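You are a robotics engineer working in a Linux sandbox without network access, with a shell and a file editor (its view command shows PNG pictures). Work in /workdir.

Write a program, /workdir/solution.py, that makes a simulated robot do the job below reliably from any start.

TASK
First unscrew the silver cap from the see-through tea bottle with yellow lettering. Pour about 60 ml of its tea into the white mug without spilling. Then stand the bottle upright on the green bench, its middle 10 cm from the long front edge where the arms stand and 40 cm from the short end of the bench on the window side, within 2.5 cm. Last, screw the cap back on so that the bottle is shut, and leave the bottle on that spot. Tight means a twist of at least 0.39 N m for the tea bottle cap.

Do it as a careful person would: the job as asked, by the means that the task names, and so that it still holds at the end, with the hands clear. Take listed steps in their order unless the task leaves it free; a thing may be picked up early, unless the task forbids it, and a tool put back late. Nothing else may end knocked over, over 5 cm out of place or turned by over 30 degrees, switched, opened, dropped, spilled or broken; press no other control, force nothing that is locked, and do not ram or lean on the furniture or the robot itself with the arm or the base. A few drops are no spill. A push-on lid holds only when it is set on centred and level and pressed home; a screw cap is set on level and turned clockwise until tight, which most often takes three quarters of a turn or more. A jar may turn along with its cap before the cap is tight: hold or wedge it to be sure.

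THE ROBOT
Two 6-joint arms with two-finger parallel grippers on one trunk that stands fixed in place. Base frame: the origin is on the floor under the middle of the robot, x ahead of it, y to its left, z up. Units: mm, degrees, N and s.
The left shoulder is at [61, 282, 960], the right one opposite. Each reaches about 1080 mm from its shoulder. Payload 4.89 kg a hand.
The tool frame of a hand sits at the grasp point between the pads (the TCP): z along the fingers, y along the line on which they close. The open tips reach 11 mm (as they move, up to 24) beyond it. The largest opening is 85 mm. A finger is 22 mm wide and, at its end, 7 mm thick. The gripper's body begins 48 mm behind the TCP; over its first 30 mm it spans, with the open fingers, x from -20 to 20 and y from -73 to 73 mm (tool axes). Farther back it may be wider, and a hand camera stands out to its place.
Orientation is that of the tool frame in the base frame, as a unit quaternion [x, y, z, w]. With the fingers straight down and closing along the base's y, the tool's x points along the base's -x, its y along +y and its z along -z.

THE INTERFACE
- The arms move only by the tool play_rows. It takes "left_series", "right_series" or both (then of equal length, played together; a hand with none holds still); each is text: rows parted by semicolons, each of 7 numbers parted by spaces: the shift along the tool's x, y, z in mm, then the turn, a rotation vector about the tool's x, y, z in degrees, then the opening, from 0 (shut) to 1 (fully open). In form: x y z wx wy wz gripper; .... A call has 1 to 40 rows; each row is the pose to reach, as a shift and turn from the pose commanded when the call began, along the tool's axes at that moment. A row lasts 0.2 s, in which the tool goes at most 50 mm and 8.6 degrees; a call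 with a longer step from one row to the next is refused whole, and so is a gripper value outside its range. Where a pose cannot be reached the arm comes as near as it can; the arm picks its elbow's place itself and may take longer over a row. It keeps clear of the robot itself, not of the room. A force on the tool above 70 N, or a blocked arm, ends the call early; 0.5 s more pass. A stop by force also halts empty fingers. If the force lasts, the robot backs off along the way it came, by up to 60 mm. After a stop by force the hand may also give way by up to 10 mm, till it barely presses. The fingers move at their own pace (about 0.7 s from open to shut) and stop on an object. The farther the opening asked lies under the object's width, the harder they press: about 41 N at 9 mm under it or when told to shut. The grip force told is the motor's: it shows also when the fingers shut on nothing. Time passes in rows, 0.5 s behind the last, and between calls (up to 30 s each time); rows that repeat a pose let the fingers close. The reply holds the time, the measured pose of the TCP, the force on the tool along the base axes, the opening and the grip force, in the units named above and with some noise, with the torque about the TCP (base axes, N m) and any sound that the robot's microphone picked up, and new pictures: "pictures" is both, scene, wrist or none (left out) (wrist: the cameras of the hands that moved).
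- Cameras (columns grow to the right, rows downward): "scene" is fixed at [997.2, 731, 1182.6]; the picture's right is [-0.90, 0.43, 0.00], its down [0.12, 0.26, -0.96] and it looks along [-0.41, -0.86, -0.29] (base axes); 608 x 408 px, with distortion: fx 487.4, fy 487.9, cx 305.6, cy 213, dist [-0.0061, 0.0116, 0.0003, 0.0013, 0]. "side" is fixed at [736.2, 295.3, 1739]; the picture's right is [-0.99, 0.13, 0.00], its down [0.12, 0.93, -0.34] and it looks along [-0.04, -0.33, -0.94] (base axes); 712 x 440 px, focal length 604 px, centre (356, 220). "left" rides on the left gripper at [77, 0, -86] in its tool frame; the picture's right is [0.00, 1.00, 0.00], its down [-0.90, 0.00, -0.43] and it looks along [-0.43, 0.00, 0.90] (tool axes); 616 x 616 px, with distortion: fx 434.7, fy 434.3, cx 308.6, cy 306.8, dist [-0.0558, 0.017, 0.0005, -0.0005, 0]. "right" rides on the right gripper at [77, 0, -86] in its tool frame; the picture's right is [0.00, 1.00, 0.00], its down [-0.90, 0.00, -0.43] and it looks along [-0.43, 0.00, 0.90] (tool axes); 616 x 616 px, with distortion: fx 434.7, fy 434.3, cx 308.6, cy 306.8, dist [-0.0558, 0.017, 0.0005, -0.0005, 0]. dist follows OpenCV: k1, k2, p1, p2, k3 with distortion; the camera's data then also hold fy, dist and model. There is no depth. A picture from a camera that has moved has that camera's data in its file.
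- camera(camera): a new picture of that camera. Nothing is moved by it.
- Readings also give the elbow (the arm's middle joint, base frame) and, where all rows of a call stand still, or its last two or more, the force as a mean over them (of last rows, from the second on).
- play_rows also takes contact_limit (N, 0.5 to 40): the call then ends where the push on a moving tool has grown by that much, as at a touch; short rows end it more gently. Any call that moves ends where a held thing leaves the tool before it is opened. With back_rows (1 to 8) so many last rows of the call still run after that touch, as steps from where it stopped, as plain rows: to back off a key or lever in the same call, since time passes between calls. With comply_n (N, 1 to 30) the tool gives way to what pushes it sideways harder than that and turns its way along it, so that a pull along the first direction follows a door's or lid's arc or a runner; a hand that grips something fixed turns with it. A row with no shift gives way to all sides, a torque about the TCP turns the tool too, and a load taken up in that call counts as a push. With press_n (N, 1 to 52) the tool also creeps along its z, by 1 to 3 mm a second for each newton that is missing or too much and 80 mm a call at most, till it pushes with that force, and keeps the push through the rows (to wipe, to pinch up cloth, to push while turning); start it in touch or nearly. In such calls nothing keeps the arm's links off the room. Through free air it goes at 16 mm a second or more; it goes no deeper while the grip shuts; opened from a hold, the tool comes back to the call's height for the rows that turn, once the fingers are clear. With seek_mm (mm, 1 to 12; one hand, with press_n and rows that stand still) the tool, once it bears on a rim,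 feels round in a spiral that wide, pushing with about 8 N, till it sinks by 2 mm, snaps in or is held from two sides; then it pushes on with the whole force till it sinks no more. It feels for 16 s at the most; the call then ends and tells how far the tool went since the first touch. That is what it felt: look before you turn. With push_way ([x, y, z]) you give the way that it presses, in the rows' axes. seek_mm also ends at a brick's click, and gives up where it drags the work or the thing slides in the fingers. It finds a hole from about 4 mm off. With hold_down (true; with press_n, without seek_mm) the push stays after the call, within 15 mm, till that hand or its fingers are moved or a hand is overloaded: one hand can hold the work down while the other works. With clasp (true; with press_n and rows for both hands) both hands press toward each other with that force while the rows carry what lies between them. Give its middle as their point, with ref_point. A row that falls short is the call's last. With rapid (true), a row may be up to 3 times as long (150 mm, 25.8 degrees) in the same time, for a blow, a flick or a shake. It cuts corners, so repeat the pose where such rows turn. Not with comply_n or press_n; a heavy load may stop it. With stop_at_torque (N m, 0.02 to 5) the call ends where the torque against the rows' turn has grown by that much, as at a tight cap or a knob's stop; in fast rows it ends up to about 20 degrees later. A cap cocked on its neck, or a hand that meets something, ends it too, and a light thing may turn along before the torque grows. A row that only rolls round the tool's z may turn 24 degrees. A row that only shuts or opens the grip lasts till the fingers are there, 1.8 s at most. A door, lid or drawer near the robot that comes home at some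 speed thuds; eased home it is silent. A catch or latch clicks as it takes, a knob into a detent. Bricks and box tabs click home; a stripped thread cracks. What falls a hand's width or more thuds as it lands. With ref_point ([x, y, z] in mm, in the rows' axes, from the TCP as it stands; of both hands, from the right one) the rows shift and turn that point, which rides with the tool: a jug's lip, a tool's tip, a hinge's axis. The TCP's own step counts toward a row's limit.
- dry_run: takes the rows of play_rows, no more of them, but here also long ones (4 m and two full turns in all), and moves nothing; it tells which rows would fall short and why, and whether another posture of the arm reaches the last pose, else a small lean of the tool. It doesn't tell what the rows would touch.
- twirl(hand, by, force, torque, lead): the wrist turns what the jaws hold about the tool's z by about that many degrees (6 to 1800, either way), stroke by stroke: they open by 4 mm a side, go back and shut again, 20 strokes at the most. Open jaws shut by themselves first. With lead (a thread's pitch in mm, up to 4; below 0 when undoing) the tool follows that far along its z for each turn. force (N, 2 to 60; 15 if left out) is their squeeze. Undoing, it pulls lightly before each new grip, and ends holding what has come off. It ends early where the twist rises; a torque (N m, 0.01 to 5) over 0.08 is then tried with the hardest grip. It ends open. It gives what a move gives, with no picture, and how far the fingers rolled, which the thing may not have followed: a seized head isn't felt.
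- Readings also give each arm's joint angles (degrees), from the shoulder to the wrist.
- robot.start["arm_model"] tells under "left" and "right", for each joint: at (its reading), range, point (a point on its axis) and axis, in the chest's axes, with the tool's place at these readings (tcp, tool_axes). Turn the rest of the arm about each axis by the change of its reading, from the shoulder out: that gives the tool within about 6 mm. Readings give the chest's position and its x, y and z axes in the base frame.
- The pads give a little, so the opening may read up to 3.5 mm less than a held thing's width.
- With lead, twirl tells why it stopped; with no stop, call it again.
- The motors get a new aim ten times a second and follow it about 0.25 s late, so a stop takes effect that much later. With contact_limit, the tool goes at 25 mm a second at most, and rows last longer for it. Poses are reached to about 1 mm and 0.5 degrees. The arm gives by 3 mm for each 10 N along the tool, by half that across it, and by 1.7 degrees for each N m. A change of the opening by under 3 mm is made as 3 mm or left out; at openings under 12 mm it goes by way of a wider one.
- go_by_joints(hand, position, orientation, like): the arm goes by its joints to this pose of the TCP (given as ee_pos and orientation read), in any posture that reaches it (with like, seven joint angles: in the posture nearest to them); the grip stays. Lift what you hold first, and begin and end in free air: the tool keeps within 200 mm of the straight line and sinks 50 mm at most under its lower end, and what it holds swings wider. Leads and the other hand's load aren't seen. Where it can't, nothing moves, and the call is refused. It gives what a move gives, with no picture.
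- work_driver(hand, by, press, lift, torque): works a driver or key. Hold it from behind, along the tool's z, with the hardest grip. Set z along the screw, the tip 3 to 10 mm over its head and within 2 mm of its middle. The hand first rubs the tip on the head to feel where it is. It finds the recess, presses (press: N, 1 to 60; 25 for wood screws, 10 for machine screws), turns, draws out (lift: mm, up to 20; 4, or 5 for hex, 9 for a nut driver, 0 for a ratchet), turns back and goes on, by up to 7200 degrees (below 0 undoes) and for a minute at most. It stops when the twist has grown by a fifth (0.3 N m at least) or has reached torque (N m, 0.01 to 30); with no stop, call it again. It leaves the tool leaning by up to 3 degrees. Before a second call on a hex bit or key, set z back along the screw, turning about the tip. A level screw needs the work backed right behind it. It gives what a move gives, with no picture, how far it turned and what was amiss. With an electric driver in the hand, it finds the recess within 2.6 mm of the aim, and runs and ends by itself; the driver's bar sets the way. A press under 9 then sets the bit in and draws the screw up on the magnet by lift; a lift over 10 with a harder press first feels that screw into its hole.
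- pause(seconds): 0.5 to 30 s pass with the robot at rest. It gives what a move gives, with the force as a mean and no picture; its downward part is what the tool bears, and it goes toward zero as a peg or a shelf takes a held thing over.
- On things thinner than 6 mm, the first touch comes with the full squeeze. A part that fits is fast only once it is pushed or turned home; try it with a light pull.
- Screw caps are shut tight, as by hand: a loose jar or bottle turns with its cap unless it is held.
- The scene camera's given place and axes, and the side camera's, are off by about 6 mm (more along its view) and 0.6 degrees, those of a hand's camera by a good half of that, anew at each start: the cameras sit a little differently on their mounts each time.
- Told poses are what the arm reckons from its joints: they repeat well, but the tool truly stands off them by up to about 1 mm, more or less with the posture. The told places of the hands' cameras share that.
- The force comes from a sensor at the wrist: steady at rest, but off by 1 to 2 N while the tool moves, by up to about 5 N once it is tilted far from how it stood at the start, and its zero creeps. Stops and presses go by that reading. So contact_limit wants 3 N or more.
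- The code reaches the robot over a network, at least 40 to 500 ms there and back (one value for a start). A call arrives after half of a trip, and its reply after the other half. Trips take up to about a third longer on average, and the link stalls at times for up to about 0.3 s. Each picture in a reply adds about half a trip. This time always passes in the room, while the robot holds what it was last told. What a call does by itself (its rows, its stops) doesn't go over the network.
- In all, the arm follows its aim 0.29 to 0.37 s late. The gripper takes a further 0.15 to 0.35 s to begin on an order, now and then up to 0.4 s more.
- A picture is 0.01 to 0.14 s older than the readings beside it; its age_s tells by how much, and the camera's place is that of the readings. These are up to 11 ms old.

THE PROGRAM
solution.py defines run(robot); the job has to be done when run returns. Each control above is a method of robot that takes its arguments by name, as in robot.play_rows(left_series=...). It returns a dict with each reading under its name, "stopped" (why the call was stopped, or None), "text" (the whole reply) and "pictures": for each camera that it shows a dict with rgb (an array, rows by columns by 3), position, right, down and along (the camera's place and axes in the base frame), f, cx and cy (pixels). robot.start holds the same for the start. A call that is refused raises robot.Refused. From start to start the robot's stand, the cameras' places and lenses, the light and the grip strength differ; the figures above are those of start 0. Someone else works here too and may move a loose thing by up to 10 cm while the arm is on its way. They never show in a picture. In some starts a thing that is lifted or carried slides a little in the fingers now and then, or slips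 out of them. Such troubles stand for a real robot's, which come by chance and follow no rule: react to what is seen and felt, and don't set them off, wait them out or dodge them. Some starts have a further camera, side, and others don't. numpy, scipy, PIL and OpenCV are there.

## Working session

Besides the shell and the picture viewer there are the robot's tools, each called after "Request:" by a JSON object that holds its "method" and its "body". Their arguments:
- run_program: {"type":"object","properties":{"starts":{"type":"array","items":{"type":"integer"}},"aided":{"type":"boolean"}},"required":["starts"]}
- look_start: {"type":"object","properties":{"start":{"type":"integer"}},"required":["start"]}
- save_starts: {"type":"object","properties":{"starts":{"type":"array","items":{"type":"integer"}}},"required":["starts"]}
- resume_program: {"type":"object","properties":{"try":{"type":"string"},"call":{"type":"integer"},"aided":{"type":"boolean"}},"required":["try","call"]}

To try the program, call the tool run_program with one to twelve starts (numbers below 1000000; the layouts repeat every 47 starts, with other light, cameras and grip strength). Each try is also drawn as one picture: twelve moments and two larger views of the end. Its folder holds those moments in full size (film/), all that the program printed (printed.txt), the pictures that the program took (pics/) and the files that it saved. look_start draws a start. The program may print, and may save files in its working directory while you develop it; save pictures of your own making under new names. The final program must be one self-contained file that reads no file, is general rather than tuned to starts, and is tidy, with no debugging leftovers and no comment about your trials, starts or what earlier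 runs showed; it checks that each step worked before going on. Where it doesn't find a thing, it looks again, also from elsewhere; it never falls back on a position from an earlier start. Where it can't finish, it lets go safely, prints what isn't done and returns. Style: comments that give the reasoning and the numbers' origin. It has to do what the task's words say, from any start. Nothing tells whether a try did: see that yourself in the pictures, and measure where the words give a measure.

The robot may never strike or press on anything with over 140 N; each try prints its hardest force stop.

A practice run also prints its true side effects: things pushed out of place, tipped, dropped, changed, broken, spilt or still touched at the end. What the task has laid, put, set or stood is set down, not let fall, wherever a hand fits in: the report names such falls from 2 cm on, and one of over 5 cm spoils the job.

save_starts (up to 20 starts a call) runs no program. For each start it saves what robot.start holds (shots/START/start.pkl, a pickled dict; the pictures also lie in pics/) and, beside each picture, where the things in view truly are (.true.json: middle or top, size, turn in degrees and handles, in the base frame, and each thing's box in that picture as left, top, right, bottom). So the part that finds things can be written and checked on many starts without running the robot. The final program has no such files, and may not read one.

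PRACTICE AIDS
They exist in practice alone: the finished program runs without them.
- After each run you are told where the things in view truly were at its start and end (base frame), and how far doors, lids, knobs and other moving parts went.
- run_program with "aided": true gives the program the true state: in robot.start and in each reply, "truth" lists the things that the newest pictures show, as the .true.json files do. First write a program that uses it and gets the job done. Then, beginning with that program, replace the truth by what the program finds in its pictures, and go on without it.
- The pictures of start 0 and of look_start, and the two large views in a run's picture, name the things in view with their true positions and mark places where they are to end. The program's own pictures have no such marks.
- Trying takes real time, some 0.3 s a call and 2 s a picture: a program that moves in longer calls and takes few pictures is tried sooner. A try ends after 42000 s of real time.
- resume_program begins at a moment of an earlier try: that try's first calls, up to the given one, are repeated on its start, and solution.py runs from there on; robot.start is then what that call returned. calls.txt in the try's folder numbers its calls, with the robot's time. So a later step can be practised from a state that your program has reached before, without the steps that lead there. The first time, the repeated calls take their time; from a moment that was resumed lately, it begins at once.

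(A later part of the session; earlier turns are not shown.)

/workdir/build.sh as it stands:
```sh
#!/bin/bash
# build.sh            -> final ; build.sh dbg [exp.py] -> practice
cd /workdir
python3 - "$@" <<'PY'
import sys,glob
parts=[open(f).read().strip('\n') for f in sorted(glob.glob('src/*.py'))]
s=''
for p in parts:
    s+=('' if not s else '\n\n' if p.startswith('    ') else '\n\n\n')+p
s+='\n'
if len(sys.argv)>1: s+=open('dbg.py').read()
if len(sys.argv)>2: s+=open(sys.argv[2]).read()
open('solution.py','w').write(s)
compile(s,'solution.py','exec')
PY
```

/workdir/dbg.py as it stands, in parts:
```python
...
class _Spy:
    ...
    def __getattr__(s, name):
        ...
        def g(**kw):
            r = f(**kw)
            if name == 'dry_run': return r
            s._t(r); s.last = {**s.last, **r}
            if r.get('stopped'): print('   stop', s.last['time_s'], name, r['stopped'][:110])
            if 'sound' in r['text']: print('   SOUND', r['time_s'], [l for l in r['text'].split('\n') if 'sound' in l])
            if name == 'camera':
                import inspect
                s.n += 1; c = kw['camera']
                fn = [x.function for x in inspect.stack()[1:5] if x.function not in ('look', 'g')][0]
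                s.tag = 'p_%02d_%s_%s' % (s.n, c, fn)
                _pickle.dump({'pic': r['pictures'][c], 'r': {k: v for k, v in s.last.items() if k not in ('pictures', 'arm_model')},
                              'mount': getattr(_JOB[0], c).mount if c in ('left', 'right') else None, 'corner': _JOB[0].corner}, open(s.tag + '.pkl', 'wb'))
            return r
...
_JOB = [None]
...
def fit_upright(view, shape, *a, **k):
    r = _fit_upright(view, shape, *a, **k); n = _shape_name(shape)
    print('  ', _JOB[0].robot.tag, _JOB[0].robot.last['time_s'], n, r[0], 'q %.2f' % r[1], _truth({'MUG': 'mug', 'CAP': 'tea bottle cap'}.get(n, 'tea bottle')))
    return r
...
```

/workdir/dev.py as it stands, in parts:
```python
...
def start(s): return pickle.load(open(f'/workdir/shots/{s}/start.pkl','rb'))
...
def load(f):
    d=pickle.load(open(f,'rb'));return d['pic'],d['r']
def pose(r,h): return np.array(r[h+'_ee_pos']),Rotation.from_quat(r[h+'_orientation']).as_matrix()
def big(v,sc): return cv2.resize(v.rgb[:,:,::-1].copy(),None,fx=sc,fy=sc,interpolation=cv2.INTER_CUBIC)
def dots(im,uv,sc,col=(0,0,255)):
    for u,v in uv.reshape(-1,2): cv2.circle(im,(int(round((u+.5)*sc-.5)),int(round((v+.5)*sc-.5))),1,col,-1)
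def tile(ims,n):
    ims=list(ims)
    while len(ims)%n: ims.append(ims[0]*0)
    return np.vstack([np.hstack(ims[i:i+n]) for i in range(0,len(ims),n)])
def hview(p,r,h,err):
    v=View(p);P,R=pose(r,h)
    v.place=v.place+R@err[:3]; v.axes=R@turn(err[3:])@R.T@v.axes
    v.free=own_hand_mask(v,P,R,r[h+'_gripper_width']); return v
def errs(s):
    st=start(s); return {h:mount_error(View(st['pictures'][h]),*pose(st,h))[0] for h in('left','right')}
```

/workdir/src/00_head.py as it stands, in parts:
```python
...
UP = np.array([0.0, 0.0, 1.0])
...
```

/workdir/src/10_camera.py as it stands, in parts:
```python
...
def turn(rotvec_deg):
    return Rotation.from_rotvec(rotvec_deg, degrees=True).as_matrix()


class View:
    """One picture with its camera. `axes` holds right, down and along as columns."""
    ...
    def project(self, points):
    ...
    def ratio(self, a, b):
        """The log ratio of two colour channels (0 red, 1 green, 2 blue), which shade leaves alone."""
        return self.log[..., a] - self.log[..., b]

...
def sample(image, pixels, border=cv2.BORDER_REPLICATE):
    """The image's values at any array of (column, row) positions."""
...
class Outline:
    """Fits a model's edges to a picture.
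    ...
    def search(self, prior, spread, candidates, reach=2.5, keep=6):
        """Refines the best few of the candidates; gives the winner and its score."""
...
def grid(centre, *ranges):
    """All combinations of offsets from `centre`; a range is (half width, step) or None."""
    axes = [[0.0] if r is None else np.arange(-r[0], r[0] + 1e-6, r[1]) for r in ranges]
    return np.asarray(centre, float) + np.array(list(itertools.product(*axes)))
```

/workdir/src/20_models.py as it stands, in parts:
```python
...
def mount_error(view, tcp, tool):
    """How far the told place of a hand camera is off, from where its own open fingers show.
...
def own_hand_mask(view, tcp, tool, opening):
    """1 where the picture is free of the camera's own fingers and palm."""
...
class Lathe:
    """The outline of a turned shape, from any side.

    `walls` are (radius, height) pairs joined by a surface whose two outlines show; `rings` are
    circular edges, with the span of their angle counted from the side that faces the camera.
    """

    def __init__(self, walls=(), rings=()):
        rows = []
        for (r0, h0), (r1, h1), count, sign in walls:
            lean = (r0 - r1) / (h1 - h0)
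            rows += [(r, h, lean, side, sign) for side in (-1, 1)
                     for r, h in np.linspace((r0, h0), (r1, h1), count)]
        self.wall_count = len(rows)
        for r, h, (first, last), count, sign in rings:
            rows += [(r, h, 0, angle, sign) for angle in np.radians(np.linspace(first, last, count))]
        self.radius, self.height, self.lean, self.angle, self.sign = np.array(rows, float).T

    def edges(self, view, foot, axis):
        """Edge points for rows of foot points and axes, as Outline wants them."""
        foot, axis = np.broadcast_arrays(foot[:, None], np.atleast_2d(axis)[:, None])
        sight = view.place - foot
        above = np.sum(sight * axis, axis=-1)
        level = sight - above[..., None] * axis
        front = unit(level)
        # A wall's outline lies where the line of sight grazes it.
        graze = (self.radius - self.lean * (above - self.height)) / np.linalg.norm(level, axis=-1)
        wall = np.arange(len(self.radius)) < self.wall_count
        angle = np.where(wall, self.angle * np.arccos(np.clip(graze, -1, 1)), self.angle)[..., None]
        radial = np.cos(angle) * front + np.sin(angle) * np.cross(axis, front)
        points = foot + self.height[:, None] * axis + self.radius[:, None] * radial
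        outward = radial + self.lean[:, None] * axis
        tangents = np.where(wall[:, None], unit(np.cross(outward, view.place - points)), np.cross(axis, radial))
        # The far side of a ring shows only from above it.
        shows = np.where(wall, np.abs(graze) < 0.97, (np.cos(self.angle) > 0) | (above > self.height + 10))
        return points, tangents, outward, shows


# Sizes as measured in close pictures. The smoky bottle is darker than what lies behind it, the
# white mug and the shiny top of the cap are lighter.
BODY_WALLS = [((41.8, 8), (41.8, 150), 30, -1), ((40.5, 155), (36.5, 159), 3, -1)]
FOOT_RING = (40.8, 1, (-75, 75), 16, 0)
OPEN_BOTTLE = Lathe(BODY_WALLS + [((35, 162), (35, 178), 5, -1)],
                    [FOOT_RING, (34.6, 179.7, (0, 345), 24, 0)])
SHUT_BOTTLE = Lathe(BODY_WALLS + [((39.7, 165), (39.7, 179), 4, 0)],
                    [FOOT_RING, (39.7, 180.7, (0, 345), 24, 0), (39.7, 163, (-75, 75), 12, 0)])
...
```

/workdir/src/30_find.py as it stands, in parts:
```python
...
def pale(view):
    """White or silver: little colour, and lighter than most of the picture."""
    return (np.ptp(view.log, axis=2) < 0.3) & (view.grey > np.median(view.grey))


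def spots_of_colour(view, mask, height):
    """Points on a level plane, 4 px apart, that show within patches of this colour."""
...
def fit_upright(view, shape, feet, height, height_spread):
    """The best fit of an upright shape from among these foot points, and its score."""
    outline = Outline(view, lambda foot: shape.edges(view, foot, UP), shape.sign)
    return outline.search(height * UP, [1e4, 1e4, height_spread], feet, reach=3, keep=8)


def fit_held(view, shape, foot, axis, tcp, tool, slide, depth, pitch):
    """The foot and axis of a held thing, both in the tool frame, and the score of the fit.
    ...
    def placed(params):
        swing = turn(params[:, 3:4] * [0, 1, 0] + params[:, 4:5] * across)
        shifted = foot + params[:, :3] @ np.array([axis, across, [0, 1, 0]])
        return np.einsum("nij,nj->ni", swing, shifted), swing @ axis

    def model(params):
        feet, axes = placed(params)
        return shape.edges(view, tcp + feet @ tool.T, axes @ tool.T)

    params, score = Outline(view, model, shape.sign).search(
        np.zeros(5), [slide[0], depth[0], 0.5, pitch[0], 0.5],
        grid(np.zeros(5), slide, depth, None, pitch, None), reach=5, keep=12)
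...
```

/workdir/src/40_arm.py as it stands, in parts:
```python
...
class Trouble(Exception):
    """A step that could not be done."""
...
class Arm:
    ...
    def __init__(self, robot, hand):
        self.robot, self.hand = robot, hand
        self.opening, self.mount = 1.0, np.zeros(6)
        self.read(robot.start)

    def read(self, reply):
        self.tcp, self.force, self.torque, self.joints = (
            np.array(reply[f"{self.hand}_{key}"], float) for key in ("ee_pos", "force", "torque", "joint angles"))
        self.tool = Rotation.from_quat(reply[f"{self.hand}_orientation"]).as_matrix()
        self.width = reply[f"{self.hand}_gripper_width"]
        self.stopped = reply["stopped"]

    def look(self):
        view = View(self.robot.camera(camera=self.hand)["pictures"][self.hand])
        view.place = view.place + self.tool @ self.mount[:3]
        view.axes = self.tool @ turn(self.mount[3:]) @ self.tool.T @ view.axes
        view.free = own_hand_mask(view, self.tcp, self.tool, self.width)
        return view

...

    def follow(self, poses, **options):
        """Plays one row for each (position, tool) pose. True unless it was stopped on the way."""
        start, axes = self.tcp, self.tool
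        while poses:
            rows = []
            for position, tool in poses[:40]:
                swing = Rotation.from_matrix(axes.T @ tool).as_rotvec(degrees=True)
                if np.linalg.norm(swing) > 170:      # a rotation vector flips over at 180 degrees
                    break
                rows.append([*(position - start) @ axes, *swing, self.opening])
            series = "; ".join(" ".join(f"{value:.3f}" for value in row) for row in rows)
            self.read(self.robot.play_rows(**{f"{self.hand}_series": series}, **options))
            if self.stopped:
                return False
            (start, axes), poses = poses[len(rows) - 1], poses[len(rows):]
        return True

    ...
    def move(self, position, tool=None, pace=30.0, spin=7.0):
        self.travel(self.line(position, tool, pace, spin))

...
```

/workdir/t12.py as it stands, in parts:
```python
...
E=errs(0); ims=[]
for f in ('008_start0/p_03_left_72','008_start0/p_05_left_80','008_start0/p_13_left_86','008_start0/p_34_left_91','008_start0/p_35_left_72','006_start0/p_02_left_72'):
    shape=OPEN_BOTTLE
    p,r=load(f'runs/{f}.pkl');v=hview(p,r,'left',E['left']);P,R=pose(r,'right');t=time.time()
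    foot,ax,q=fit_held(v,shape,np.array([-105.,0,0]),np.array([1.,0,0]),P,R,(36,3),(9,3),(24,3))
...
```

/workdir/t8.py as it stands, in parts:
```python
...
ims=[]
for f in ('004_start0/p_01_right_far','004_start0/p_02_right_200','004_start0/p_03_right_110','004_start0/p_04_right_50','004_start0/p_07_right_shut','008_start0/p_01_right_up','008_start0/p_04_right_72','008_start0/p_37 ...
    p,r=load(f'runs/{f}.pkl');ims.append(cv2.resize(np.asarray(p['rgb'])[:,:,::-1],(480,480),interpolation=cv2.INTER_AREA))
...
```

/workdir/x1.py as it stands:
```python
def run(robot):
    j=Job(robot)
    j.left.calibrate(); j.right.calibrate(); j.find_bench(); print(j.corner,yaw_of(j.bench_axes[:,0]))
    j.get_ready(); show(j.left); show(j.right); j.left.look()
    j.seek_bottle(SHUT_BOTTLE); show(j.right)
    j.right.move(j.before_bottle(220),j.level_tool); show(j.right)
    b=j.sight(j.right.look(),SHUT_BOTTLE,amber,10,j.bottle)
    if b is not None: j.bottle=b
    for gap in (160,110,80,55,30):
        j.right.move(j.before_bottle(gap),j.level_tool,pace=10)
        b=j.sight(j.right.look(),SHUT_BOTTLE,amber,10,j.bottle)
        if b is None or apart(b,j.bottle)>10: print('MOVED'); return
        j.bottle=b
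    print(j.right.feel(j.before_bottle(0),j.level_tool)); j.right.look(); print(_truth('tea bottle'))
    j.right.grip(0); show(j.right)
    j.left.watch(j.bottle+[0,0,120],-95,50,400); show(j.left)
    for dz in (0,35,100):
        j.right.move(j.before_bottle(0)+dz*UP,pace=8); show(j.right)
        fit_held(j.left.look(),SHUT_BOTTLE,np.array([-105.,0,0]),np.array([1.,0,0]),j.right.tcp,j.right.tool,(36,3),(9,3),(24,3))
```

```bash
cd /workdir && cat runs/013_start1/printed.txt | head; cat > t13.py <<'EOF'
from dev import *
for f in sorted(glob.glob('runs/013_start1/p_*.pkl')):
    p,r=load(f);h=f.split('_')[3];v=View(p);P,R=pose(r,h)
    print(f,mount_error(v,P,R),(v.place-P)@R); v.free=own_hand_mask(v,P,R,85); print('    masked',mount_error(v,P,R))
EOF
python3 t13.py
```

```text
Traceback (most recent call last):
  File "solution.py", line 634, in run
    j.left.calibrate(); j.right.calibrate(); j.find_bench(); print(j.corner,yaw_of(j.bench_axes[:,0]))
                        ~~~~~~~~~~~~~~~~~^^
  File "solution.py", line 421, in calibrate
    raise Trouble(f"the {self.hand} camera doesn't show its own fingers")
runs/013_start1/p_01_left_calibrate.pkl (array([-1.56,  0.17, -4.43, -0.09, -0.12,  0.26]), 0.9399046632312877) [ 77.9  -0.4 -86. ]
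    masked (array([-1.83,  0.02, -4.56, -0.01, -0.08,  0.04]), 0.9861163231185995)
runs/013_start1/p_02_right_calibrate.pkl (array([-5.58,  3.33,  0.64, -0.05,  0.12,  0.  ]), 0.852709897184361) [ 77.8   0.4 -85.3]
    masked (array([-1.81,  1.16, -4.29, -0.06, -0.07, -0.01]), 0.6515069295031329)
runs/013_start1/p_03_right_calibrate.pkl (array([-4.99,  3.42,  0.73, -0.05,  0.12, -0.02]), 0.8398877988300085) [ 77.13   0.3  -85.45]
    masked (array([ 0.84,  2.36, -1.42, -0.08,  0.02, -0.04]), 0.45047311096306086)
runs/013_start1/p_04_right_calibrate.pkl (array([-5.41,  3.13,  0.97, -0.04,  0.1 ,  0.01]), 0.8588090207172083) [ 77.63   0.6  -85.66]
    masked (array([-9.08,  4.25,  4.82, -0.1 , -0.14, -0.16]), 0.3928510936835379)
```

```bash
cd /workdir && python3 - <<'EOF'
s=open('src/40_arm.py').read()
a=s.index("    def look(self):"); b=s.index("    def follow(")
s=s[:a]+'''    def look(self, masked=True):
        view = View(self.robot.camera(camera=self.hand)["pictures"][self.hand])
        # The camera's place is newer than the last readings, at which the arm was still settling.
        self.tool = Rotation.from_matrix(view.axes @ self.camera_axes.T).as_matrix()
        self.tcp = view.place - self.tool @ self.camera_place
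        view.place = view.place + self.tool @ self.mount[:3]
        view.axes = self.tool @ turn(self.mount[3:]) @ self.tool.T @ view.axes
        if masked:
            view.free = own_hand_mask(view, self.tcp, self.tool, self.width)
        return view

    def calibrate(self):
        """Finds how the camera sits on the open hand; another background may help a poor fit."""
        for _ in range(3):
            mount, score = mount_error(self.look(masked=False), self.tcp, self.tool)
            if score > 0.7:
                self.mount = mount
                return
            self.move(self.tcp + [-40, 0, 30])
        raise Trouble(f"the {self.hand} camera doesn't show its own fingers")

'''+s[b:]
s=s.replace('''        self.read(robot.start)
''','''        self.read(robot.start)
        view = View(robot.start["pictures"][hand])
        self.camera_place, self.camera_axes = (view.place - self.tcp) @ self.tool, self.tool.T @ view.axes
''')
open('src/40_arm.py','w').write(s)
s=open('dbg.py').read()
s=s.replace("'corner': _JOB[0].corner}","'corner': _JOB[0].corner, 'rig': {h: (getattr(_JOB[0], h).camera_place, getattr(_JOB[0], h).camera_axes) for h in ('left', 'right')}}")
open('dbg.py','w').write(s)
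EOF
cat >> dev.py <<'EOF'
def pview(f):
    d=pickle.load(open(f,'rb')); h=f.split('/')[-1].split('_')[2]; v=View(d['pic']); cp,ca=d['rig'][h]
    R=Rotation.from_matrix(v.axes@ca.T).as_matrix(); P=v.place-R@cp; e=d['mount']
    v.place=v.place+R@e[:3]; v.axes=R@turn(e[3:])@R.T@v.axes; v.free=own_hand_mask(v,P,R,d['r'][h+'_gripper_width'])
    v.P,v.R,v.r,v.corner=P,R,d['r'],d['corner']; v.truth={t['name']:t for t in d['r'].get('truth',[]) or []}
    return v
EOF
./build.sh dbg x1.py
```

```text
(no output)
```

Request:
{"method": "run_program", "body": {"starts": [1], "aided": true}}

```text
start 1: the program ran to its end; ended at 43 s after 33 calls; force stops 0; side effects: bottle is still touched; picture: runs/014_start1/film.png
truly, at the start (base frame, mm): tea bottle middle [690.0, -20.0, 850.0], turned -90.0 degrees; mug middle [840.0, -168.0, 807.0], turned -90.0 degrees; right bench end top [730.0, 40.0, 760.0], turned -90.0 degrees; tea bottle cap middle [690.0, -20.0, 933.0], turned -90.0 degrees; power bank middle [655.0, 270.0, 771.0], turned -98.0 degrees; used blue glove middle [767.0, 370.0, 813.0]; earphone cord middle [761.0, 262.0, 761.0]; earphone middle [693.0, 362.0, 767.0], turned -85.0 degrees; teal scrap pail middle [764.0, 374.0, 813.0], turned -90.0 degrees
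truly, at the end (base frame, mm): tea bottle middle [689.0, -17.0, 949.0], turned -89.0 degrees; mug middle [840.0, -168.0, 807.0], turned -90.0 degrees; right bench end top [730.0, 40.0, 760.0], turned -90.0 degrees; tea bottle cap middle [688.0, -17.0, 1032.0], turned -89.0 degrees; parts scale tare button middle [884.0, -45.0, 779.0], slid to -0.0 (shut 0.0, open 2.0); microfibre cloth middle [729.0, -228.0, 763.0], its own corners [[670.0, -165.0, 765.0], [669.0, -281.0, 765.0], [784.0, -290.0, 763.0], [786.0, -173.0, 763.0]], 100% lying open; parts scale middle [970.0, 10.0, 769.0], turned -90.0 degrees; earphone jack middle [866.0, 200.0, 763.0], turned -90.0 degrees; power bank middle [655.0, 270.0, 771.0], turned -98.0 degrees; used blue glove middle [767.0, 370.0, 813.0]; earphone cord middle [761.0, 262.0, 761.0]; teal scrap pail middle [764.0, 374.0, 813.0], turned -90.0 degrees; earphone middle [693.0, 362.0, 767.0], turned -85.0 degrees; parts scoop middle [960.0, -250.0, 776.0], turned 0.0 degrees
truly, parts that move: parts scale tare button slides from 0 (shut) to 2 (open) mm: -0 at the start, -0 to -0 on the way, -0 at the end
> find_bench 0.0
[ 601.12 -348.64  758.78] 0.20000000000028703
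> get_ready 3.2
      left 11.4 [ 622.5  212.2 1141.8] F [-0.4 -0.3 -0.1] T [ 0.05 -0.08 -0.03] w 85.1 q [ 7.3 12.6  0.  76.1 88.6 89.9  7.3]
      right 11.4 [ 430.8 -229.1 1138.9] F [-1.  -4.1  2.8] T [0.08 0.26 0.51] w 85.1 q [ -1.1 -29.3   0.  121.7 -18.2 -74.7  -5.7]
> seek_bottle 11.4
   p_06_right_seek_bottle 13.9 SHUT_BOTTLE [688.83 -19.98 753.6 ] q 0.75 ([690.0, -20.0, 850.0], 0)
      right 13.9 [ 448.73  -68.88 1007.12] F [-1.4 -5.3  3.4] T [0.02 0.36 0.68] w 85.1 q [  37.3    1.1    0.   124.2   22.  -112.3    5.3]
      right 16.2 [478.7 -77.1 835.4] F [-2.3 -5.5  3.4] T [-0.16  0.41  0.7 ] w 85.1 q [  33.    32.7    0.   136.    79.2 -107.9   -0.3]
   p_07_right_run 16.2 SHUT_BOTTLE [687.65 -19.86 755.95] q 0.78 ([690.0, -20.0, 850.0], 0)
   p_08_right_run 18.4 SHUT_BOTTLE [686.16 -20.12 758.31] q 0.84 ([690.0, -20.0, 850.0], 0)
   p_09_right_run 20.5 SHUT_BOTTLE [686.6  -19.92 758.95] q 0.85 ([690.0, -20.0, 850.0], 0)
   p_10_right_run 22.4 SHUT_BOTTLE [687.28 -19.62 759.13] q 0.84 ([690.0, -20.0, 850.0], 0)
   p_11_right_run 24.1 SHUT_BOTTLE [690.01 -17.77 759.74] q 0.83 ([690.0, -20.0, 850.0], 0)
   p_12_right_run 25.9 SHUT_BOTTLE [689.28 -17.84 759.57] q 0.87 ([690.0, -20.0, 850.0], 0)
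False
([690.0, -20.0, 850.0], 0)
      right 32.6 [690.8 -18.4 841.7] F [-2.6 -7.   3.7] T [-0.2   0.42  0.64] w 82.1 q [  25.6   43.2    0.   103.8   57.1 -100.6    0.1]
      left 36.2 [ 706.9  182.4 1090.7] F [-0.7  0.1  1. ] T [ 0.02 -0.07  0.06] w 85.1 q [  0.3  23.1   0.   72.2  93.1  65.5 -95.2]
      right 37.2 [690.6 -18.5 841.6] F [-0.7 -7.3  8.1] T [-0.1   0.47  0.7 ] w 81.8 q [  25.6   43.2    0.   103.9   57.4 -100.7    0.3]
   p_14_left_run 37.2 held SHUT_BOTTLE mid [10.89  0.25 -1.81] axis [89.57  0.3   0.3 ] q 0.80 (array([ 8.41,  0.26, -0.65]), 0)
      right 39.5 [688.6 -17.2 871.9] F [-1.4 -5.2  0.3] T [-0.15  0.33  0.67] w 81.8 q [  25.8   39.6    0.   104.    53.9 -100.8    0.2]
   p_15_left_run 39.5 held SHUT_BOTTLE mid [11.2   0.53 -1.65] axis [89.57  0.16  0.4 ] q 0.82 (array([ 9.1 , -0.37, -0.5 ]), 0)
      right 42.6 [688.8 -17.4 939.6] F [-2.1 -4.9  0.4] T [-0.14  0.36  0.59] w 81.8 q [  25.8   32.5    0.   103.    45.7 -100.8    0.2]
   p_16_left_run 42.6 held SHUT_BOTTLE mid [11.51  0.55 -1.19] axis [89.76 -0.12  0.21] q 0.79 (array([ 8.4 , -0.63, -0.64]), 0)
```

```bash
cd /workdir; cat $(ls -d runs/* | tail -1)/printed.txt
```

```text
> find_bench 0.0
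[ 601.12 -348.64  758.78] 0.20000000000028703
> get_ready 3.2
      left 11.4 [ 622.5  212.2 1141.8] F [-0.4 -0.3 -0.1] T [ 0.05 -0.08 -0.03] w 85.1 q [ 7.3 12.6  0.  76.1 88.6 89.9  7.3]
      right 11.4 [ 430.8 -229.1 1138.9] F [-1.  -4.1  2.8] T [0.08 0.26 0.51] w 85.1 q [ -1.1 -29.3   0.  121.7 -18.2 -74.7  -5.7]
> seek_bottle 11.4
   p_06_right_seek_bottle 13.9 SHUT_BOTTLE [688.83 -19.98 753.6 ] q 0.75 ([690.0, -20.0, 850.0], 0)
      right 13.9 [ 448.73  -68.88 1007.12] F [-1.4 -5.3  3.4] T [0.02 0.36 0.68] w 85.1 q [  37.3    1.1    0.   124.2   22.  -112.3    5.3]
      right 16.2 [478.7 -77.1 835.4] F [-2.3 -5.5  3.4] T [-0.16  0.41  0.7 ] w 85.1 q [  33.    32.7    0.   136.    79.2 -107.9   -0.3]
   p_07_right_run 16.2 SHUT_BOTTLE [687.65 -19.86 755.95] q 0.78 ([690.0, -20.0, 850.0], 0)
   p_08_right_run 18.4 SHUT_BOTTLE [686.16 -20.12 758.31] q 0.84 ([690.0, -20.0, 850.0], 0)
   p_09_right_run 20.5 SHUT_BOTTLE [686.6  -19.92 758.95] q 0.85 ([690.0, -20.0, 850.0], 0)
   p_10_right_run 22.4 SHUT_BOTTLE [687.28 -19.62 759.13] q 0.84 ([690.0, -20.0, 850.0], 0)
   p_11_right_run 24.1 SHUT_BOTTLE [690.01 -17.77 759.74] q 0.83 ([690.0, -20.0, 850.0], 0)
   p_12_right_run 25.9 SHUT_BOTTLE [689.28 -17.84 759.57] q 0.87 ([690.0, -20.0, 850.0], 0)
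False
([690.0, -20.0, 850.0], 0)
      right 32.6 [690.8 -18.4 841.7] F [-2.6 -7.   3.7] T [-0.2   0.42  0.64] w 82.1 q [  25.6   43.2    0.   103.8   57.1 -100.6    0.1]
      left 36.2 [ 706.9  182.4 1090.7] F [-0.7  0.1  1. ] T [ 0.02 -0.07  0.06] w 85.1 q [  0.3  23.1   0.   72.2  93.1  65.5 -95.2]
      right 37.2 [690.6 -18.5 841.6] F [-0.7 -7.3  8.1] T [-0.1   0.47  0.7 ] w 81.8 q [  25.6   43.2    0.   103.9   57.4 -100.7    0.3]
   p_14_left_run 37.2 held SHUT_BOTTLE mid [10.89  0.25 -1.81] axis [89.57  0.3   0.3 ] q 0.80 (array([ 8.41,  0.26, -0.65]), 0)
      right 39.5 [688.6 -17.2 871.9] F [-1.4 -5.2  0.3] T [-0.15  0.33  0.67] w 81.8 q [  25.8   39.6    0.   104.    53.9 -100.8    0.2]
   p_15_left_run 39.5 held SHUT_BOTTLE mid [11.2   0.53 -1.65] axis [89.57  0.16  0.4 ] q 0.82 (array([ 9.1 , -0.37, -0.5 ]), 0)
      right 42.6 [688.8 -17.4 939.6] F [-2.1 -4.9  0.4] T [-0.14  0.36  0.59] w 81.8 q [  25.8   32.5    0.   103.    45.7 -100.8    0.2]
   p_16_left_run 42.6 held SHUT_BOTTLE mid [11.51  0.55 -1.19] axis [89.76 -0.12  0.21] q 0.79 (array([ 8.4 , -0.63, -0.64]), 0)
```

```bash
cd /workdir && cat > t14.py <<'EOF'
from dev import *
d=sys.argv[1]; ims=[]
for n in sys.argv[2:]:
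    f=glob.glob(f'{d}/p_{int(n):02d}_*')[0]; v=pview(f); t=np.array(v.truth['tea bottle']['centre'])-[0,0,90]
    foot,q=fit_upright(v,SHUT_BOTTLE,grid(t,(6,1),(6,1),None),760,1.5); print(f,(foot-t)@v.R,q)
    im=big(v,2)
    pts,_,_,c=SHUT_BOTTLE.edges(v,t[None],UP);dots(im,v.project(pts[c]),2,(255,255,0))
    pts,_,_,c=SHUT_BOTTLE.edges(v,foot[None],UP);dots(im,v.project(pts[c]),2)
    ims.append(im[:,300:940])
cv2.imwrite('v/a.png',np.hstack(ims))
EOF
python3 t14.py runs/014_start1 8 9 11
```

```text
runs/014_start1/p_08_right_run.pkl [-0.77 -1.13 -1.77] 0.8390210223784507
runs/014_start1/p_09_right_run.pkl [-1.04 -0.97 -3.25] 0.8497044982335044
runs/014_start1/p_11_right_run.pkl [-0.22 -2.19  0.65] 0.8424165562903363
```

View /workdir/v/a.png

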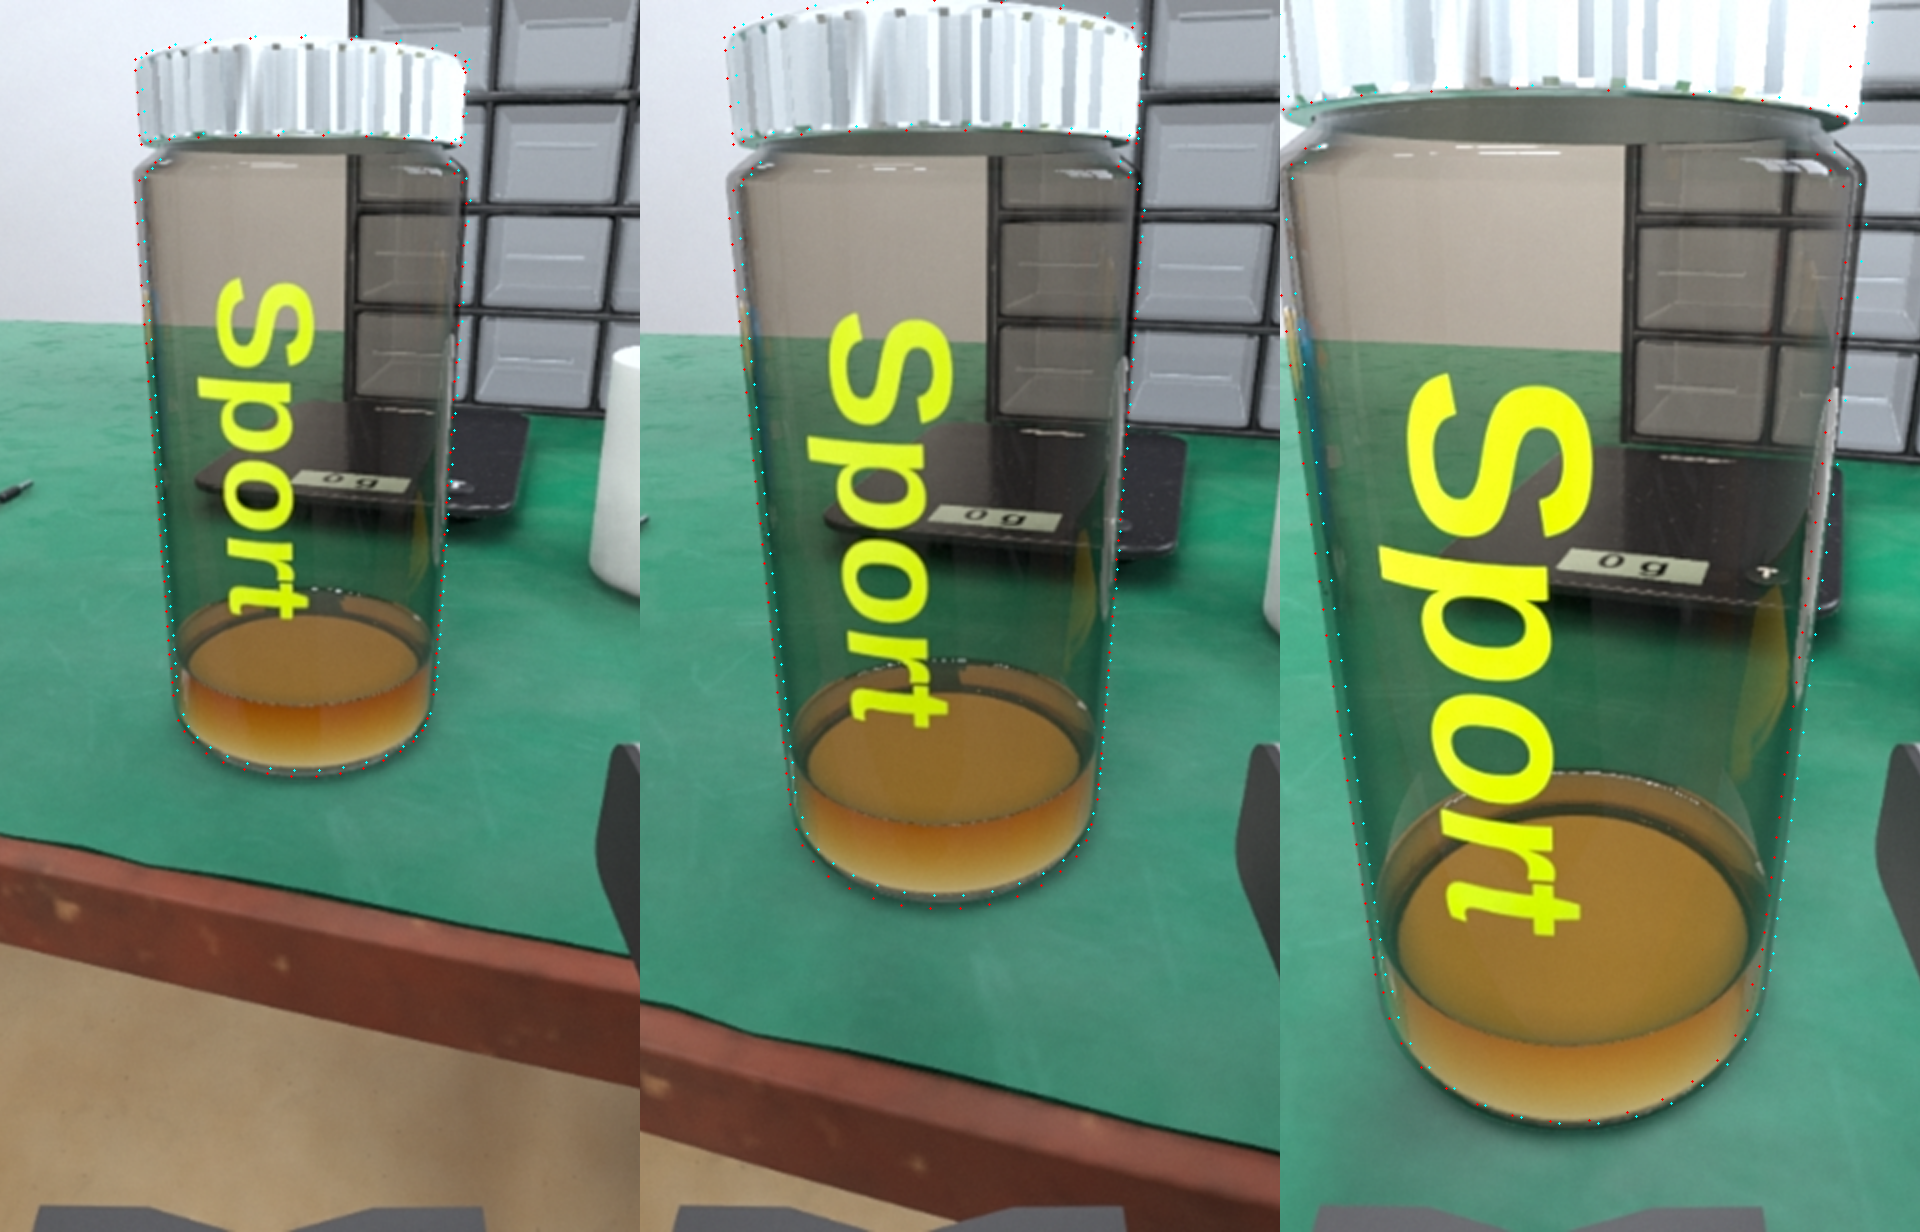

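```bash
cd /workdir && cat > t15.py <<'EOF'
from dev import *
E=errs(0); V=[]
for n in range(6,13):
    v=pview(glob.glob(f'runs/014_start1/p_{n:02d}_*')[0]); V.append((v,np.array([690.,-20,760]),SHUT_BOTTLE))
for f,sh,t in (('004_start0/p_01_right_far',SHUT_BOTTLE,[740,30,760]),('004_start0/p_02_right_200',SHUT_BOTTLE,[740,30,760]),('004_start0/p_03_right_110',SHUT_BOTTLE,[740,30,760]),('004_start0/p_04_right_50',SHUT_BOTTLE,[740,30,760]),('008_start0/p_37_right_end',OPEN_BOTTLE,[776,109,760])):
    p,r=load(f'runs/{f}.pkl');v=hview(p,r,'right',E['right']);v.P,v.R=pose(r,'right');V.append((v,np.array(t,float),sh))
for v,t,sh in V:
    o='%4d '%((t-v.P)@v.R[:,2])
    for a,b in ((0,0),(1,0),(1,.5),(1,1),(.5,1)):
        feat=v.log if a==0 else a*v.log[...,1]+b*v.ratio(1,0)
        ol=Outline(v,lambda foot: sh.edges(v,foot,UP),sh.sign,feat)
        foot,q=ol.search(760*UP,[1e4,1e4,1.5],grid(t+[.3,.4,0],(6,1),(6,1),None),reach=3,keep=8)
        o+=' | %5.1f %5.1f %5.1f %.2f'%(*((foot-t)@v.R),q)
    print(o)
EOF
python3 t15.py
```

```text
 293  |  -1.9  -0.4   2.0 0.88 |  -2.1  -0.3   2.3 0.86 |  -1.5  -0.3  -1.0 0.91 |  -0.9  -0.5  -1.7 0.89 |  -0.4  -0.8  -2.5 0.83
 220  |  -0.8  -0.8  -0.5 0.85 |  -0.5  -0.7   2.0 0.83 |  -1.2  -0.7  -2.4 0.87 |  -1.2  -0.8  -2.5 0.88 |  -1.0  -0.7  -0.1 0.77
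 162  |  -0.8  -1.1  -1.7 0.84 |  -0.6  -0.4   2.2 0.81 |  -1.3  -1.0  -2.2 0.84 |  -1.3  -1.1  -2.0 0.84 |  -1.0  -0.4   1.1 0.74
 114  |  -1.0  -1.0  -3.3 0.85 |  -1.0  -1.0  -3.1 0.85 |  -0.9  -1.0  -2.7 0.84 |  -0.8  -1.2  -2.1 0.81 |  -1.0  -0.5  -0.8 0.73
  83  |  -0.9  -1.1  -2.5 0.84 |  -0.9  -1.1  -2.5 0.83 |  -0.9  -1.1  -2.5 0.84 |  -0.7  -1.2  -2.2 0.84 |  -0.9   0.4   2.3 0.71
  56  |  -0.4  -1.2  -2.3 0.83 |  -0.4  -1.2  -2.4 0.85 |  -0.4  -1.2  -2.7 0.82 |  -0.5  -1.2  -2.9 0.81 |  -0.7   0.3   1.4 0.73
  29  |  -0.4  -2.3  -0.1 0.88 |  -0.4  -2.3  -0.2 0.87 |  -0.4  -2.3  -0.3 0.84 |  -0.5  -1.2  -3.0 0.84 |  -0.5  -1.2  -3.3 0.70
 199  |  -1.3   0.8   2.5 0.87 |  -1.6   0.9   2.9 0.86 |  -0.4   1.1  -0.2 0.90 |  -0.2   1.1  -0.3 0.88 |  -0.0   1.3  -0.1 0.83
 200  |  -0.1   1.2  -1.2 0.85 |  -0.3   1.3  -3.4 0.86 |  -0.3   1.3  -2.8 0.87 |  -0.3   1.2  -2.4 0.88 |  -0.3   1.2  -1.8 0.76
 110  |  -0.2   0.2   2.8 0.82 |  -0.3   0.2   2.7 0.81 |  -0.3   0.2   2.6 0.82 |  -0.2   1.2  -1.6 0.83 |  -0.3   1.8  -0.1 0.72
  49  |  -0.2   0.5   0.9 0.86 |  -0.2   0.5   0.8 0.82 |  -0.2   0.4   0.7 0.82 |   0.0   1.3  -2.3 0.81 |  -0.8   1.3  -2.9 0.71
 136  |  -0.2   1.4   2.6 0.91 |  -0.8   0.7  -2.0 0.87 |  -0.7   0.7  -1.5 0.86 |  -0.4   0.9  -0.2 0.87 |  -0.6   0.9  -0.8 0.77
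```

```bash
cd /workdir && cat > t16.py <<'EOF'
from dev import *
E=errs(0); V=[]; print(E)
for n in (7,9,11,13):
    v=pview(glob.glob(f'runs/014_start1/p_{n:02d}_*')[0]); V.append((v,np.array([690.,-20,760])))
for f in ('004_start0/p_02_right_200','004_start0/p_03_right_110','004_start0/p_04_right_50','004_start0/p_07_right_shut'):
    p,r=load(f'runs/{f}.pkl');v=hview(p,r,'right',E['right']);V.append((v,np.array([740.,30,760])))
ims=[]
for v,t in V:
    s=v.place-t; s[2]=0; D=np.linalg.norm(s); fr=s/D; la=np.cross(UP,fr); row=[]
    for sg in(-1,1):
        rs=np.arange(35,47,.1)[::sg]; hs=np.arange(185,-5,-.25)
        a=np.arccos(rs/D); P=t+hs[:,None,None]*UP+rs[None,:,None]*(np.cos(a)[:,None]*fr+sg*np.sin(a)[:,None]*la)
        im=sample(v.rgb,v.project(P))[:,:,::-1].copy()
        for rr in(40,42,44): im[::6,np.argmin(abs(rs-rr))]=(0,0,255) if rr==42 else (255,0,0)
        row.append(im)
    ims.append(np.hstack(row+[np.zeros((len(hs),6,3),np.uint8)]))
cv2.imwrite('v/a.png',np.hstack(ims))
EOF
python3 t16.py
```

```text
{'left': array([ 1.16,  1.85, -3.74,  0.01,  0.07,  0.06]), 'right': array([-0.85,  1.78, -1.7 , -0.48,  0.23,  0.09])}
```

View /workdir/v/a.png

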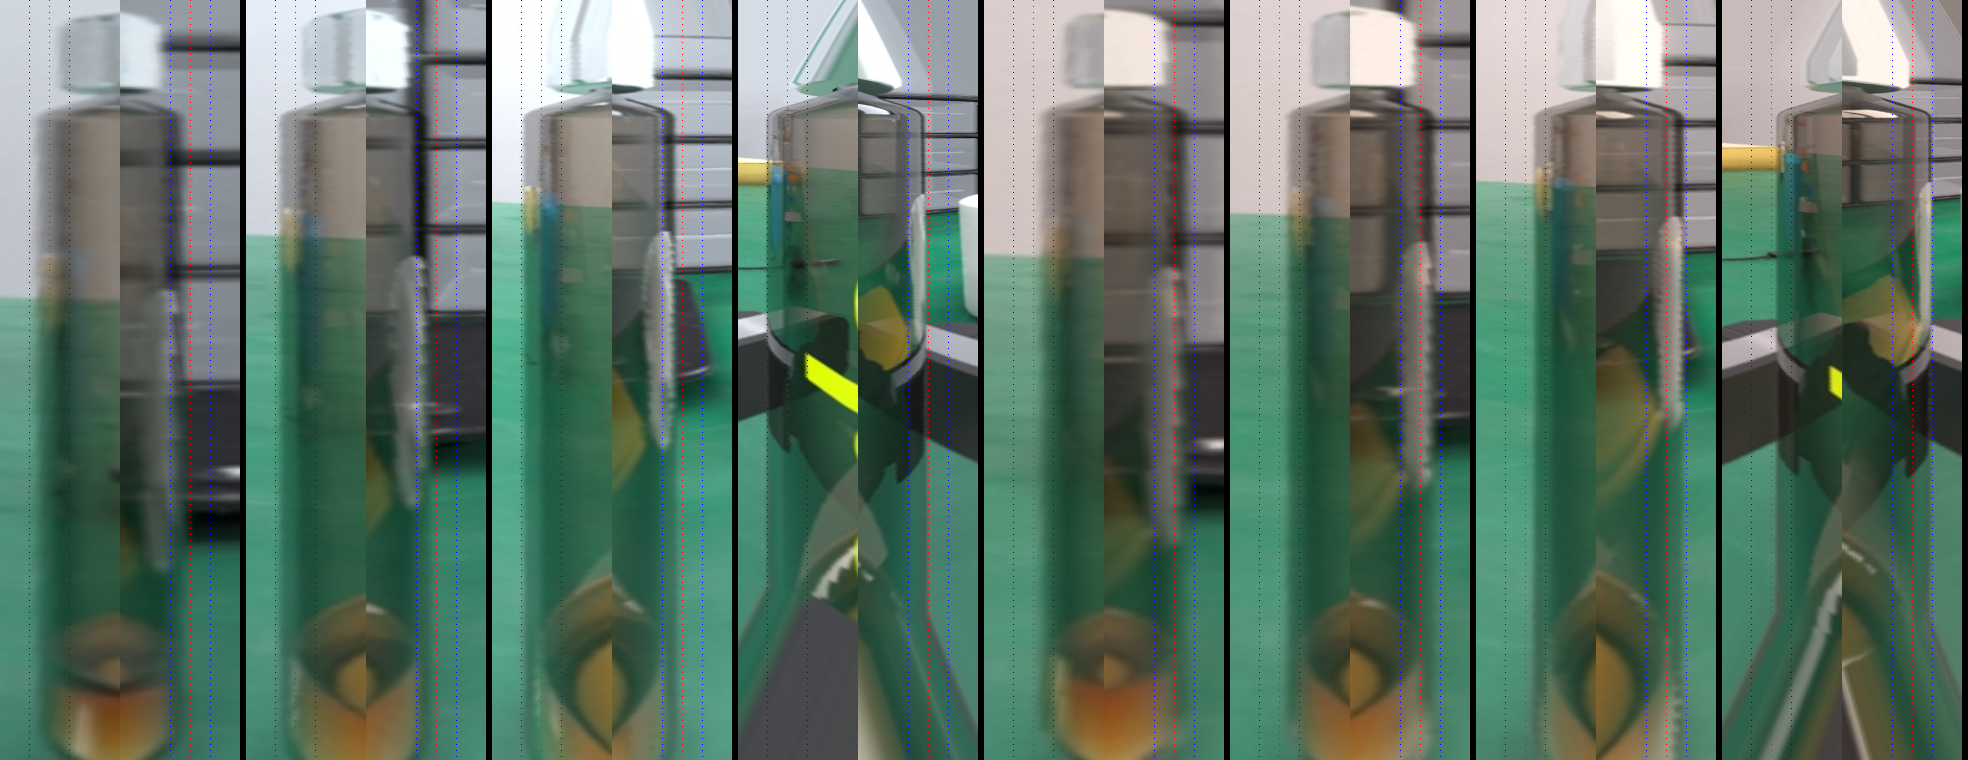

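```bash
cd /workdir && python3 - <<'EOF'
s=open('src/20_models.py').read()
s=s.replace('''    circular edges, with the span of their angle counted from the side that faces the camera.
    """

    def __init__(self, walls=(), rings=()):
        rows = []
''','''    circular edges, with the span of their angle counted from the side that faces the camera.
    `colours` are the weights of log red, green and blue in which its edges show best.
    """

    def __init__(self, walls=(), rings=(), colours=None):
        self.colours = colours
        rows = []
''')
s=s.replace('''        return points, tangents, outward, shows
''','''        return points, tangents, outward, shows

    def outline(self, view, placed):
        """`placed` turns rows of parameters into foot points and axes."""
        feature = None if self.colours is None else view.log @ np.array(self.colours, np.float32)
        return Outline(view, lambda params: self.edges(view, *placed(params)), self.sign, feature)
''')
a=s.index("# Sizes as measured")
s=s[:a]+'''# Sizes as measured in close pictures. The white mug and the shiny top of the cap are lighter
# than what lies behind them. The smoky bottle is darker, and less green where it mirrors the room.
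BODY_WALLS = [((42.2, 8), (42.2, 150), 30, -1), ((40.9, 155), (36.9, 159), 3, -1)]
FOOT_RING = (40.8, 1, (-75, 75), 16, -1)
OPEN_BOTTLE = Lathe(BODY_WALLS + [((35.3, 162), (35.3, 178), 5, -1)],
                    [FOOT_RING, (34.8, 179.7, (0, 345), 24, 0)], colours=(-1, 2, 0))
SHUT_BOTTLE = Lathe(BODY_WALLS + [((39.9, 165), (39.9, 179), 4, 0)],
                    [FOOT_RING, (39.7, 180.7, (0, 345), 24, 0), (39.7, 163, (-75, 75), 12, 0)], colours=(-1, 2, 0))
MUG = Lathe([((39.6, 8), (39.6, 90), 12, 1)],
            [(39.6, 94.7, (110, 250), 20, 1), (35.7, 94.7, (0, 345), 24, -1), (38, 2, (-60, 60), 12, 1)])
CAP = Lathe([], [(39.2, 18, (90, 270), 30, 1), (39.2, 18, (-80, 80), 20, 0), (39.5, 0, (-50, 50), 12, 0)])
'''
open('src/20_models.py','w').write(s)
s=open('src/30_find.py').read()
s=s.replace("outline = Outline(view, lambda foot: shape.edges(view, foot, UP), shape.sign)","outline = shape.outline(view, lambda foot: (foot, UP))")
s=s.replace('''    def model(params):
        feet, axes = placed(params)
        return shape.edges(view, tcp + feet @ tool.T, axes @ tool.T)

    params, score = Outline(view, model, shape.sign).search(
''','''    def in_room(params):
        feet, axes = placed(params)
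        return tcp + feet @ tool.T, axes @ tool.T

    params, score = shape.outline(view, in_room).search(
''')
open('src/30_find.py','w').write(s)
s=open('t15.py').read()
s=s.replace("((0,0),(1,0),(1,.5),(1,1),(.5,1))","((1,.5),(1,1),(1,1.5))")
open('t15.py','w').write(s)
EOF
python3 t15.py; cat > t17.py <<'EOF'
from dev import *
E=errs(0); ims=[]
for f,t in (('004_start0/p_08_left_120',[740,30,923]),('004_start0/p_09_left_35',[740,30,923]),('004_start0/p_10_left_8',[740,30,923]),('006_start0/p_02_left_72',[820,215,760])):
    p,r=load(f'runs/{f}.pkl');v=hview(p,r,'left',E['left']);P,R=pose(r,'left');t=np.array(t,float)
    feet=spots_of_colour(v,pale(v),t[2]+18)-18*UP
    foot,q=fit_upright(v,CAP,feet,t[2],1.5); print(f,len(feet),foot-t,(foot-t)@R,q)
    im=big(v,2);pts,_,_,c=CAP.edges(v,foot[None],UP);dots(im,v.project(pts[c]),2);x,y=(2*v.project(foot+18*UP)).astype(int);y=max(y,380);x=min(x,1232-380);ims.append(im[y-380:y+380,x-380:x+380])
p,r=load('runs/005_start0/p_04_left_open.pkl');v=hview(p,r,'left',E['left']);P,R=pose(r,'left')
foot,ax,q=fit_held(v,CAP,np.array([0,0,18.]),np.array([0,0,-1.]),P,R,(8,2),(8,2),(12,3));print(foot,ax,q)
im=big(v,2);pts,_,_,c=CAP.edges(v,(P+R@foot)[None],R@ax);dots(im,v.project(pts[c]),2);ims.append(im[400:1160,236:996])
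cv2.imwrite('v/a.png',cv2.resize(tile(ims,3),None,fx=.8,fy=.8,interpolation=cv2.INTER_AREA))
EOF
python3 t17.py
```

```text
 293  |  -1.8  -0.2   0.3 0.89 |  -1.1  -0.6  -1.3 0.88 |  -0.7  -0.7  -1.8 0.92
 220  |  -1.0  -0.7   0.1 0.85 |  -1.0  -0.8   0.1 0.89 |  -1.0  -0.8   0.3 0.89
 162  |  -1.0  -1.1   0.1 0.81 |  -1.0  -1.1  -0.0 0.86 |  -1.0  -1.1  -0.2 0.85
 114  |  -0.8  -1.0  -1.4 0.84 |  -0.8  -1.0  -1.4 0.84 |  -0.8  -1.1  -1.4 0.83
  83  |  -0.7  -1.1  -1.2 0.85 |  -0.7  -1.2  -1.0 0.87 |  -0.7  -1.3  -0.9 0.82
  56  |  -0.2  -1.2  -1.3 0.85 |  -0.2  -1.3  -1.1 0.85 |  -0.5   0.2   3.3 0.81
  29  |  -0.3  -1.2  -1.8 0.84 |  -0.4  -1.2  -1.9 0.82 |  -0.4  -1.3  -2.1 0.82
 199  |  -0.7   1.3   0.3 0.90 |  -0.8   1.1   0.6 0.88 |  -0.7   1.1   0.5 0.91
 200  |  -0.1   1.2   0.6 0.80 |  -0.2   1.2  -0.2 0.87 |  -0.2   1.2  -0.9 0.89
 110  |  -0.5   1.3  -0.8 0.85 |  -0.4   1.2  -0.5 0.86 |  -0.3   1.2  -0.8 0.85
  49  |   0.0   1.4  -0.6 0.81 |   0.3   1.4  -0.8 0.83 |  -0.6   1.3  -1.4 0.84
 136  |  -0.5   0.7   0.2 0.83 |  -0.5   0.7   0.5 0.87 |  -0.5   0.7   0.4 0.87
004_start0/p_08_left_120 3480 [ 1.93 -1.74  0.58] [-2.47  0.8  -0.58] 0.9992355009721171
004_start0/p_09_left_35 4324 [ 2.1  -1.67  0.96] [-2.5   0.98 -0.95] 0.9924180676499682
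004_start0/p_10_left_8 5418 [ 2.   -1.81  1.3 ] [-2.56  0.85 -1.3 ] 0.9536092535625877
006_start0/p_02_left_72 1911 [ 2.01 -0.03 -0.9 ] [-1.74  1.09  0.8 ] 1.0
[ 0.83  0.32 18.69] [ 0.01  0.   -1.  ] 0.9928536722809076Traceback (most recent call last):
  File "/workdir/t17.py", line 11, in <module>
    cv2.imwrite('v/a.png',cv2.resize(tile(ims,3),None,fx=.8,fy=.8,interpolation=cv2.INTER_AREA))
                                     ~~~~^^^^^^^
  File "/workdir/dev.py", line 19, in tile
    return np.vstack([np.hstack(ims[i:i+n]) for i in range(0,len(ims),n)])
                      ~~~~~~~~~^^^^^^^^^^^^
    return _nx.concatenate(arrs, 1, dtype=dtype, casting=casting)
           ~~~~~~~~~~~~~~~^^^^^^^^^^^^^^^^^^^^^^^^^^^^^^^^^^^^^^^
ValueError: all the input array dimensions except for the concatenation axis must match exactly, but along dimension 0, the array at index 0 has size 760 and the array at index 2 has size 752
```

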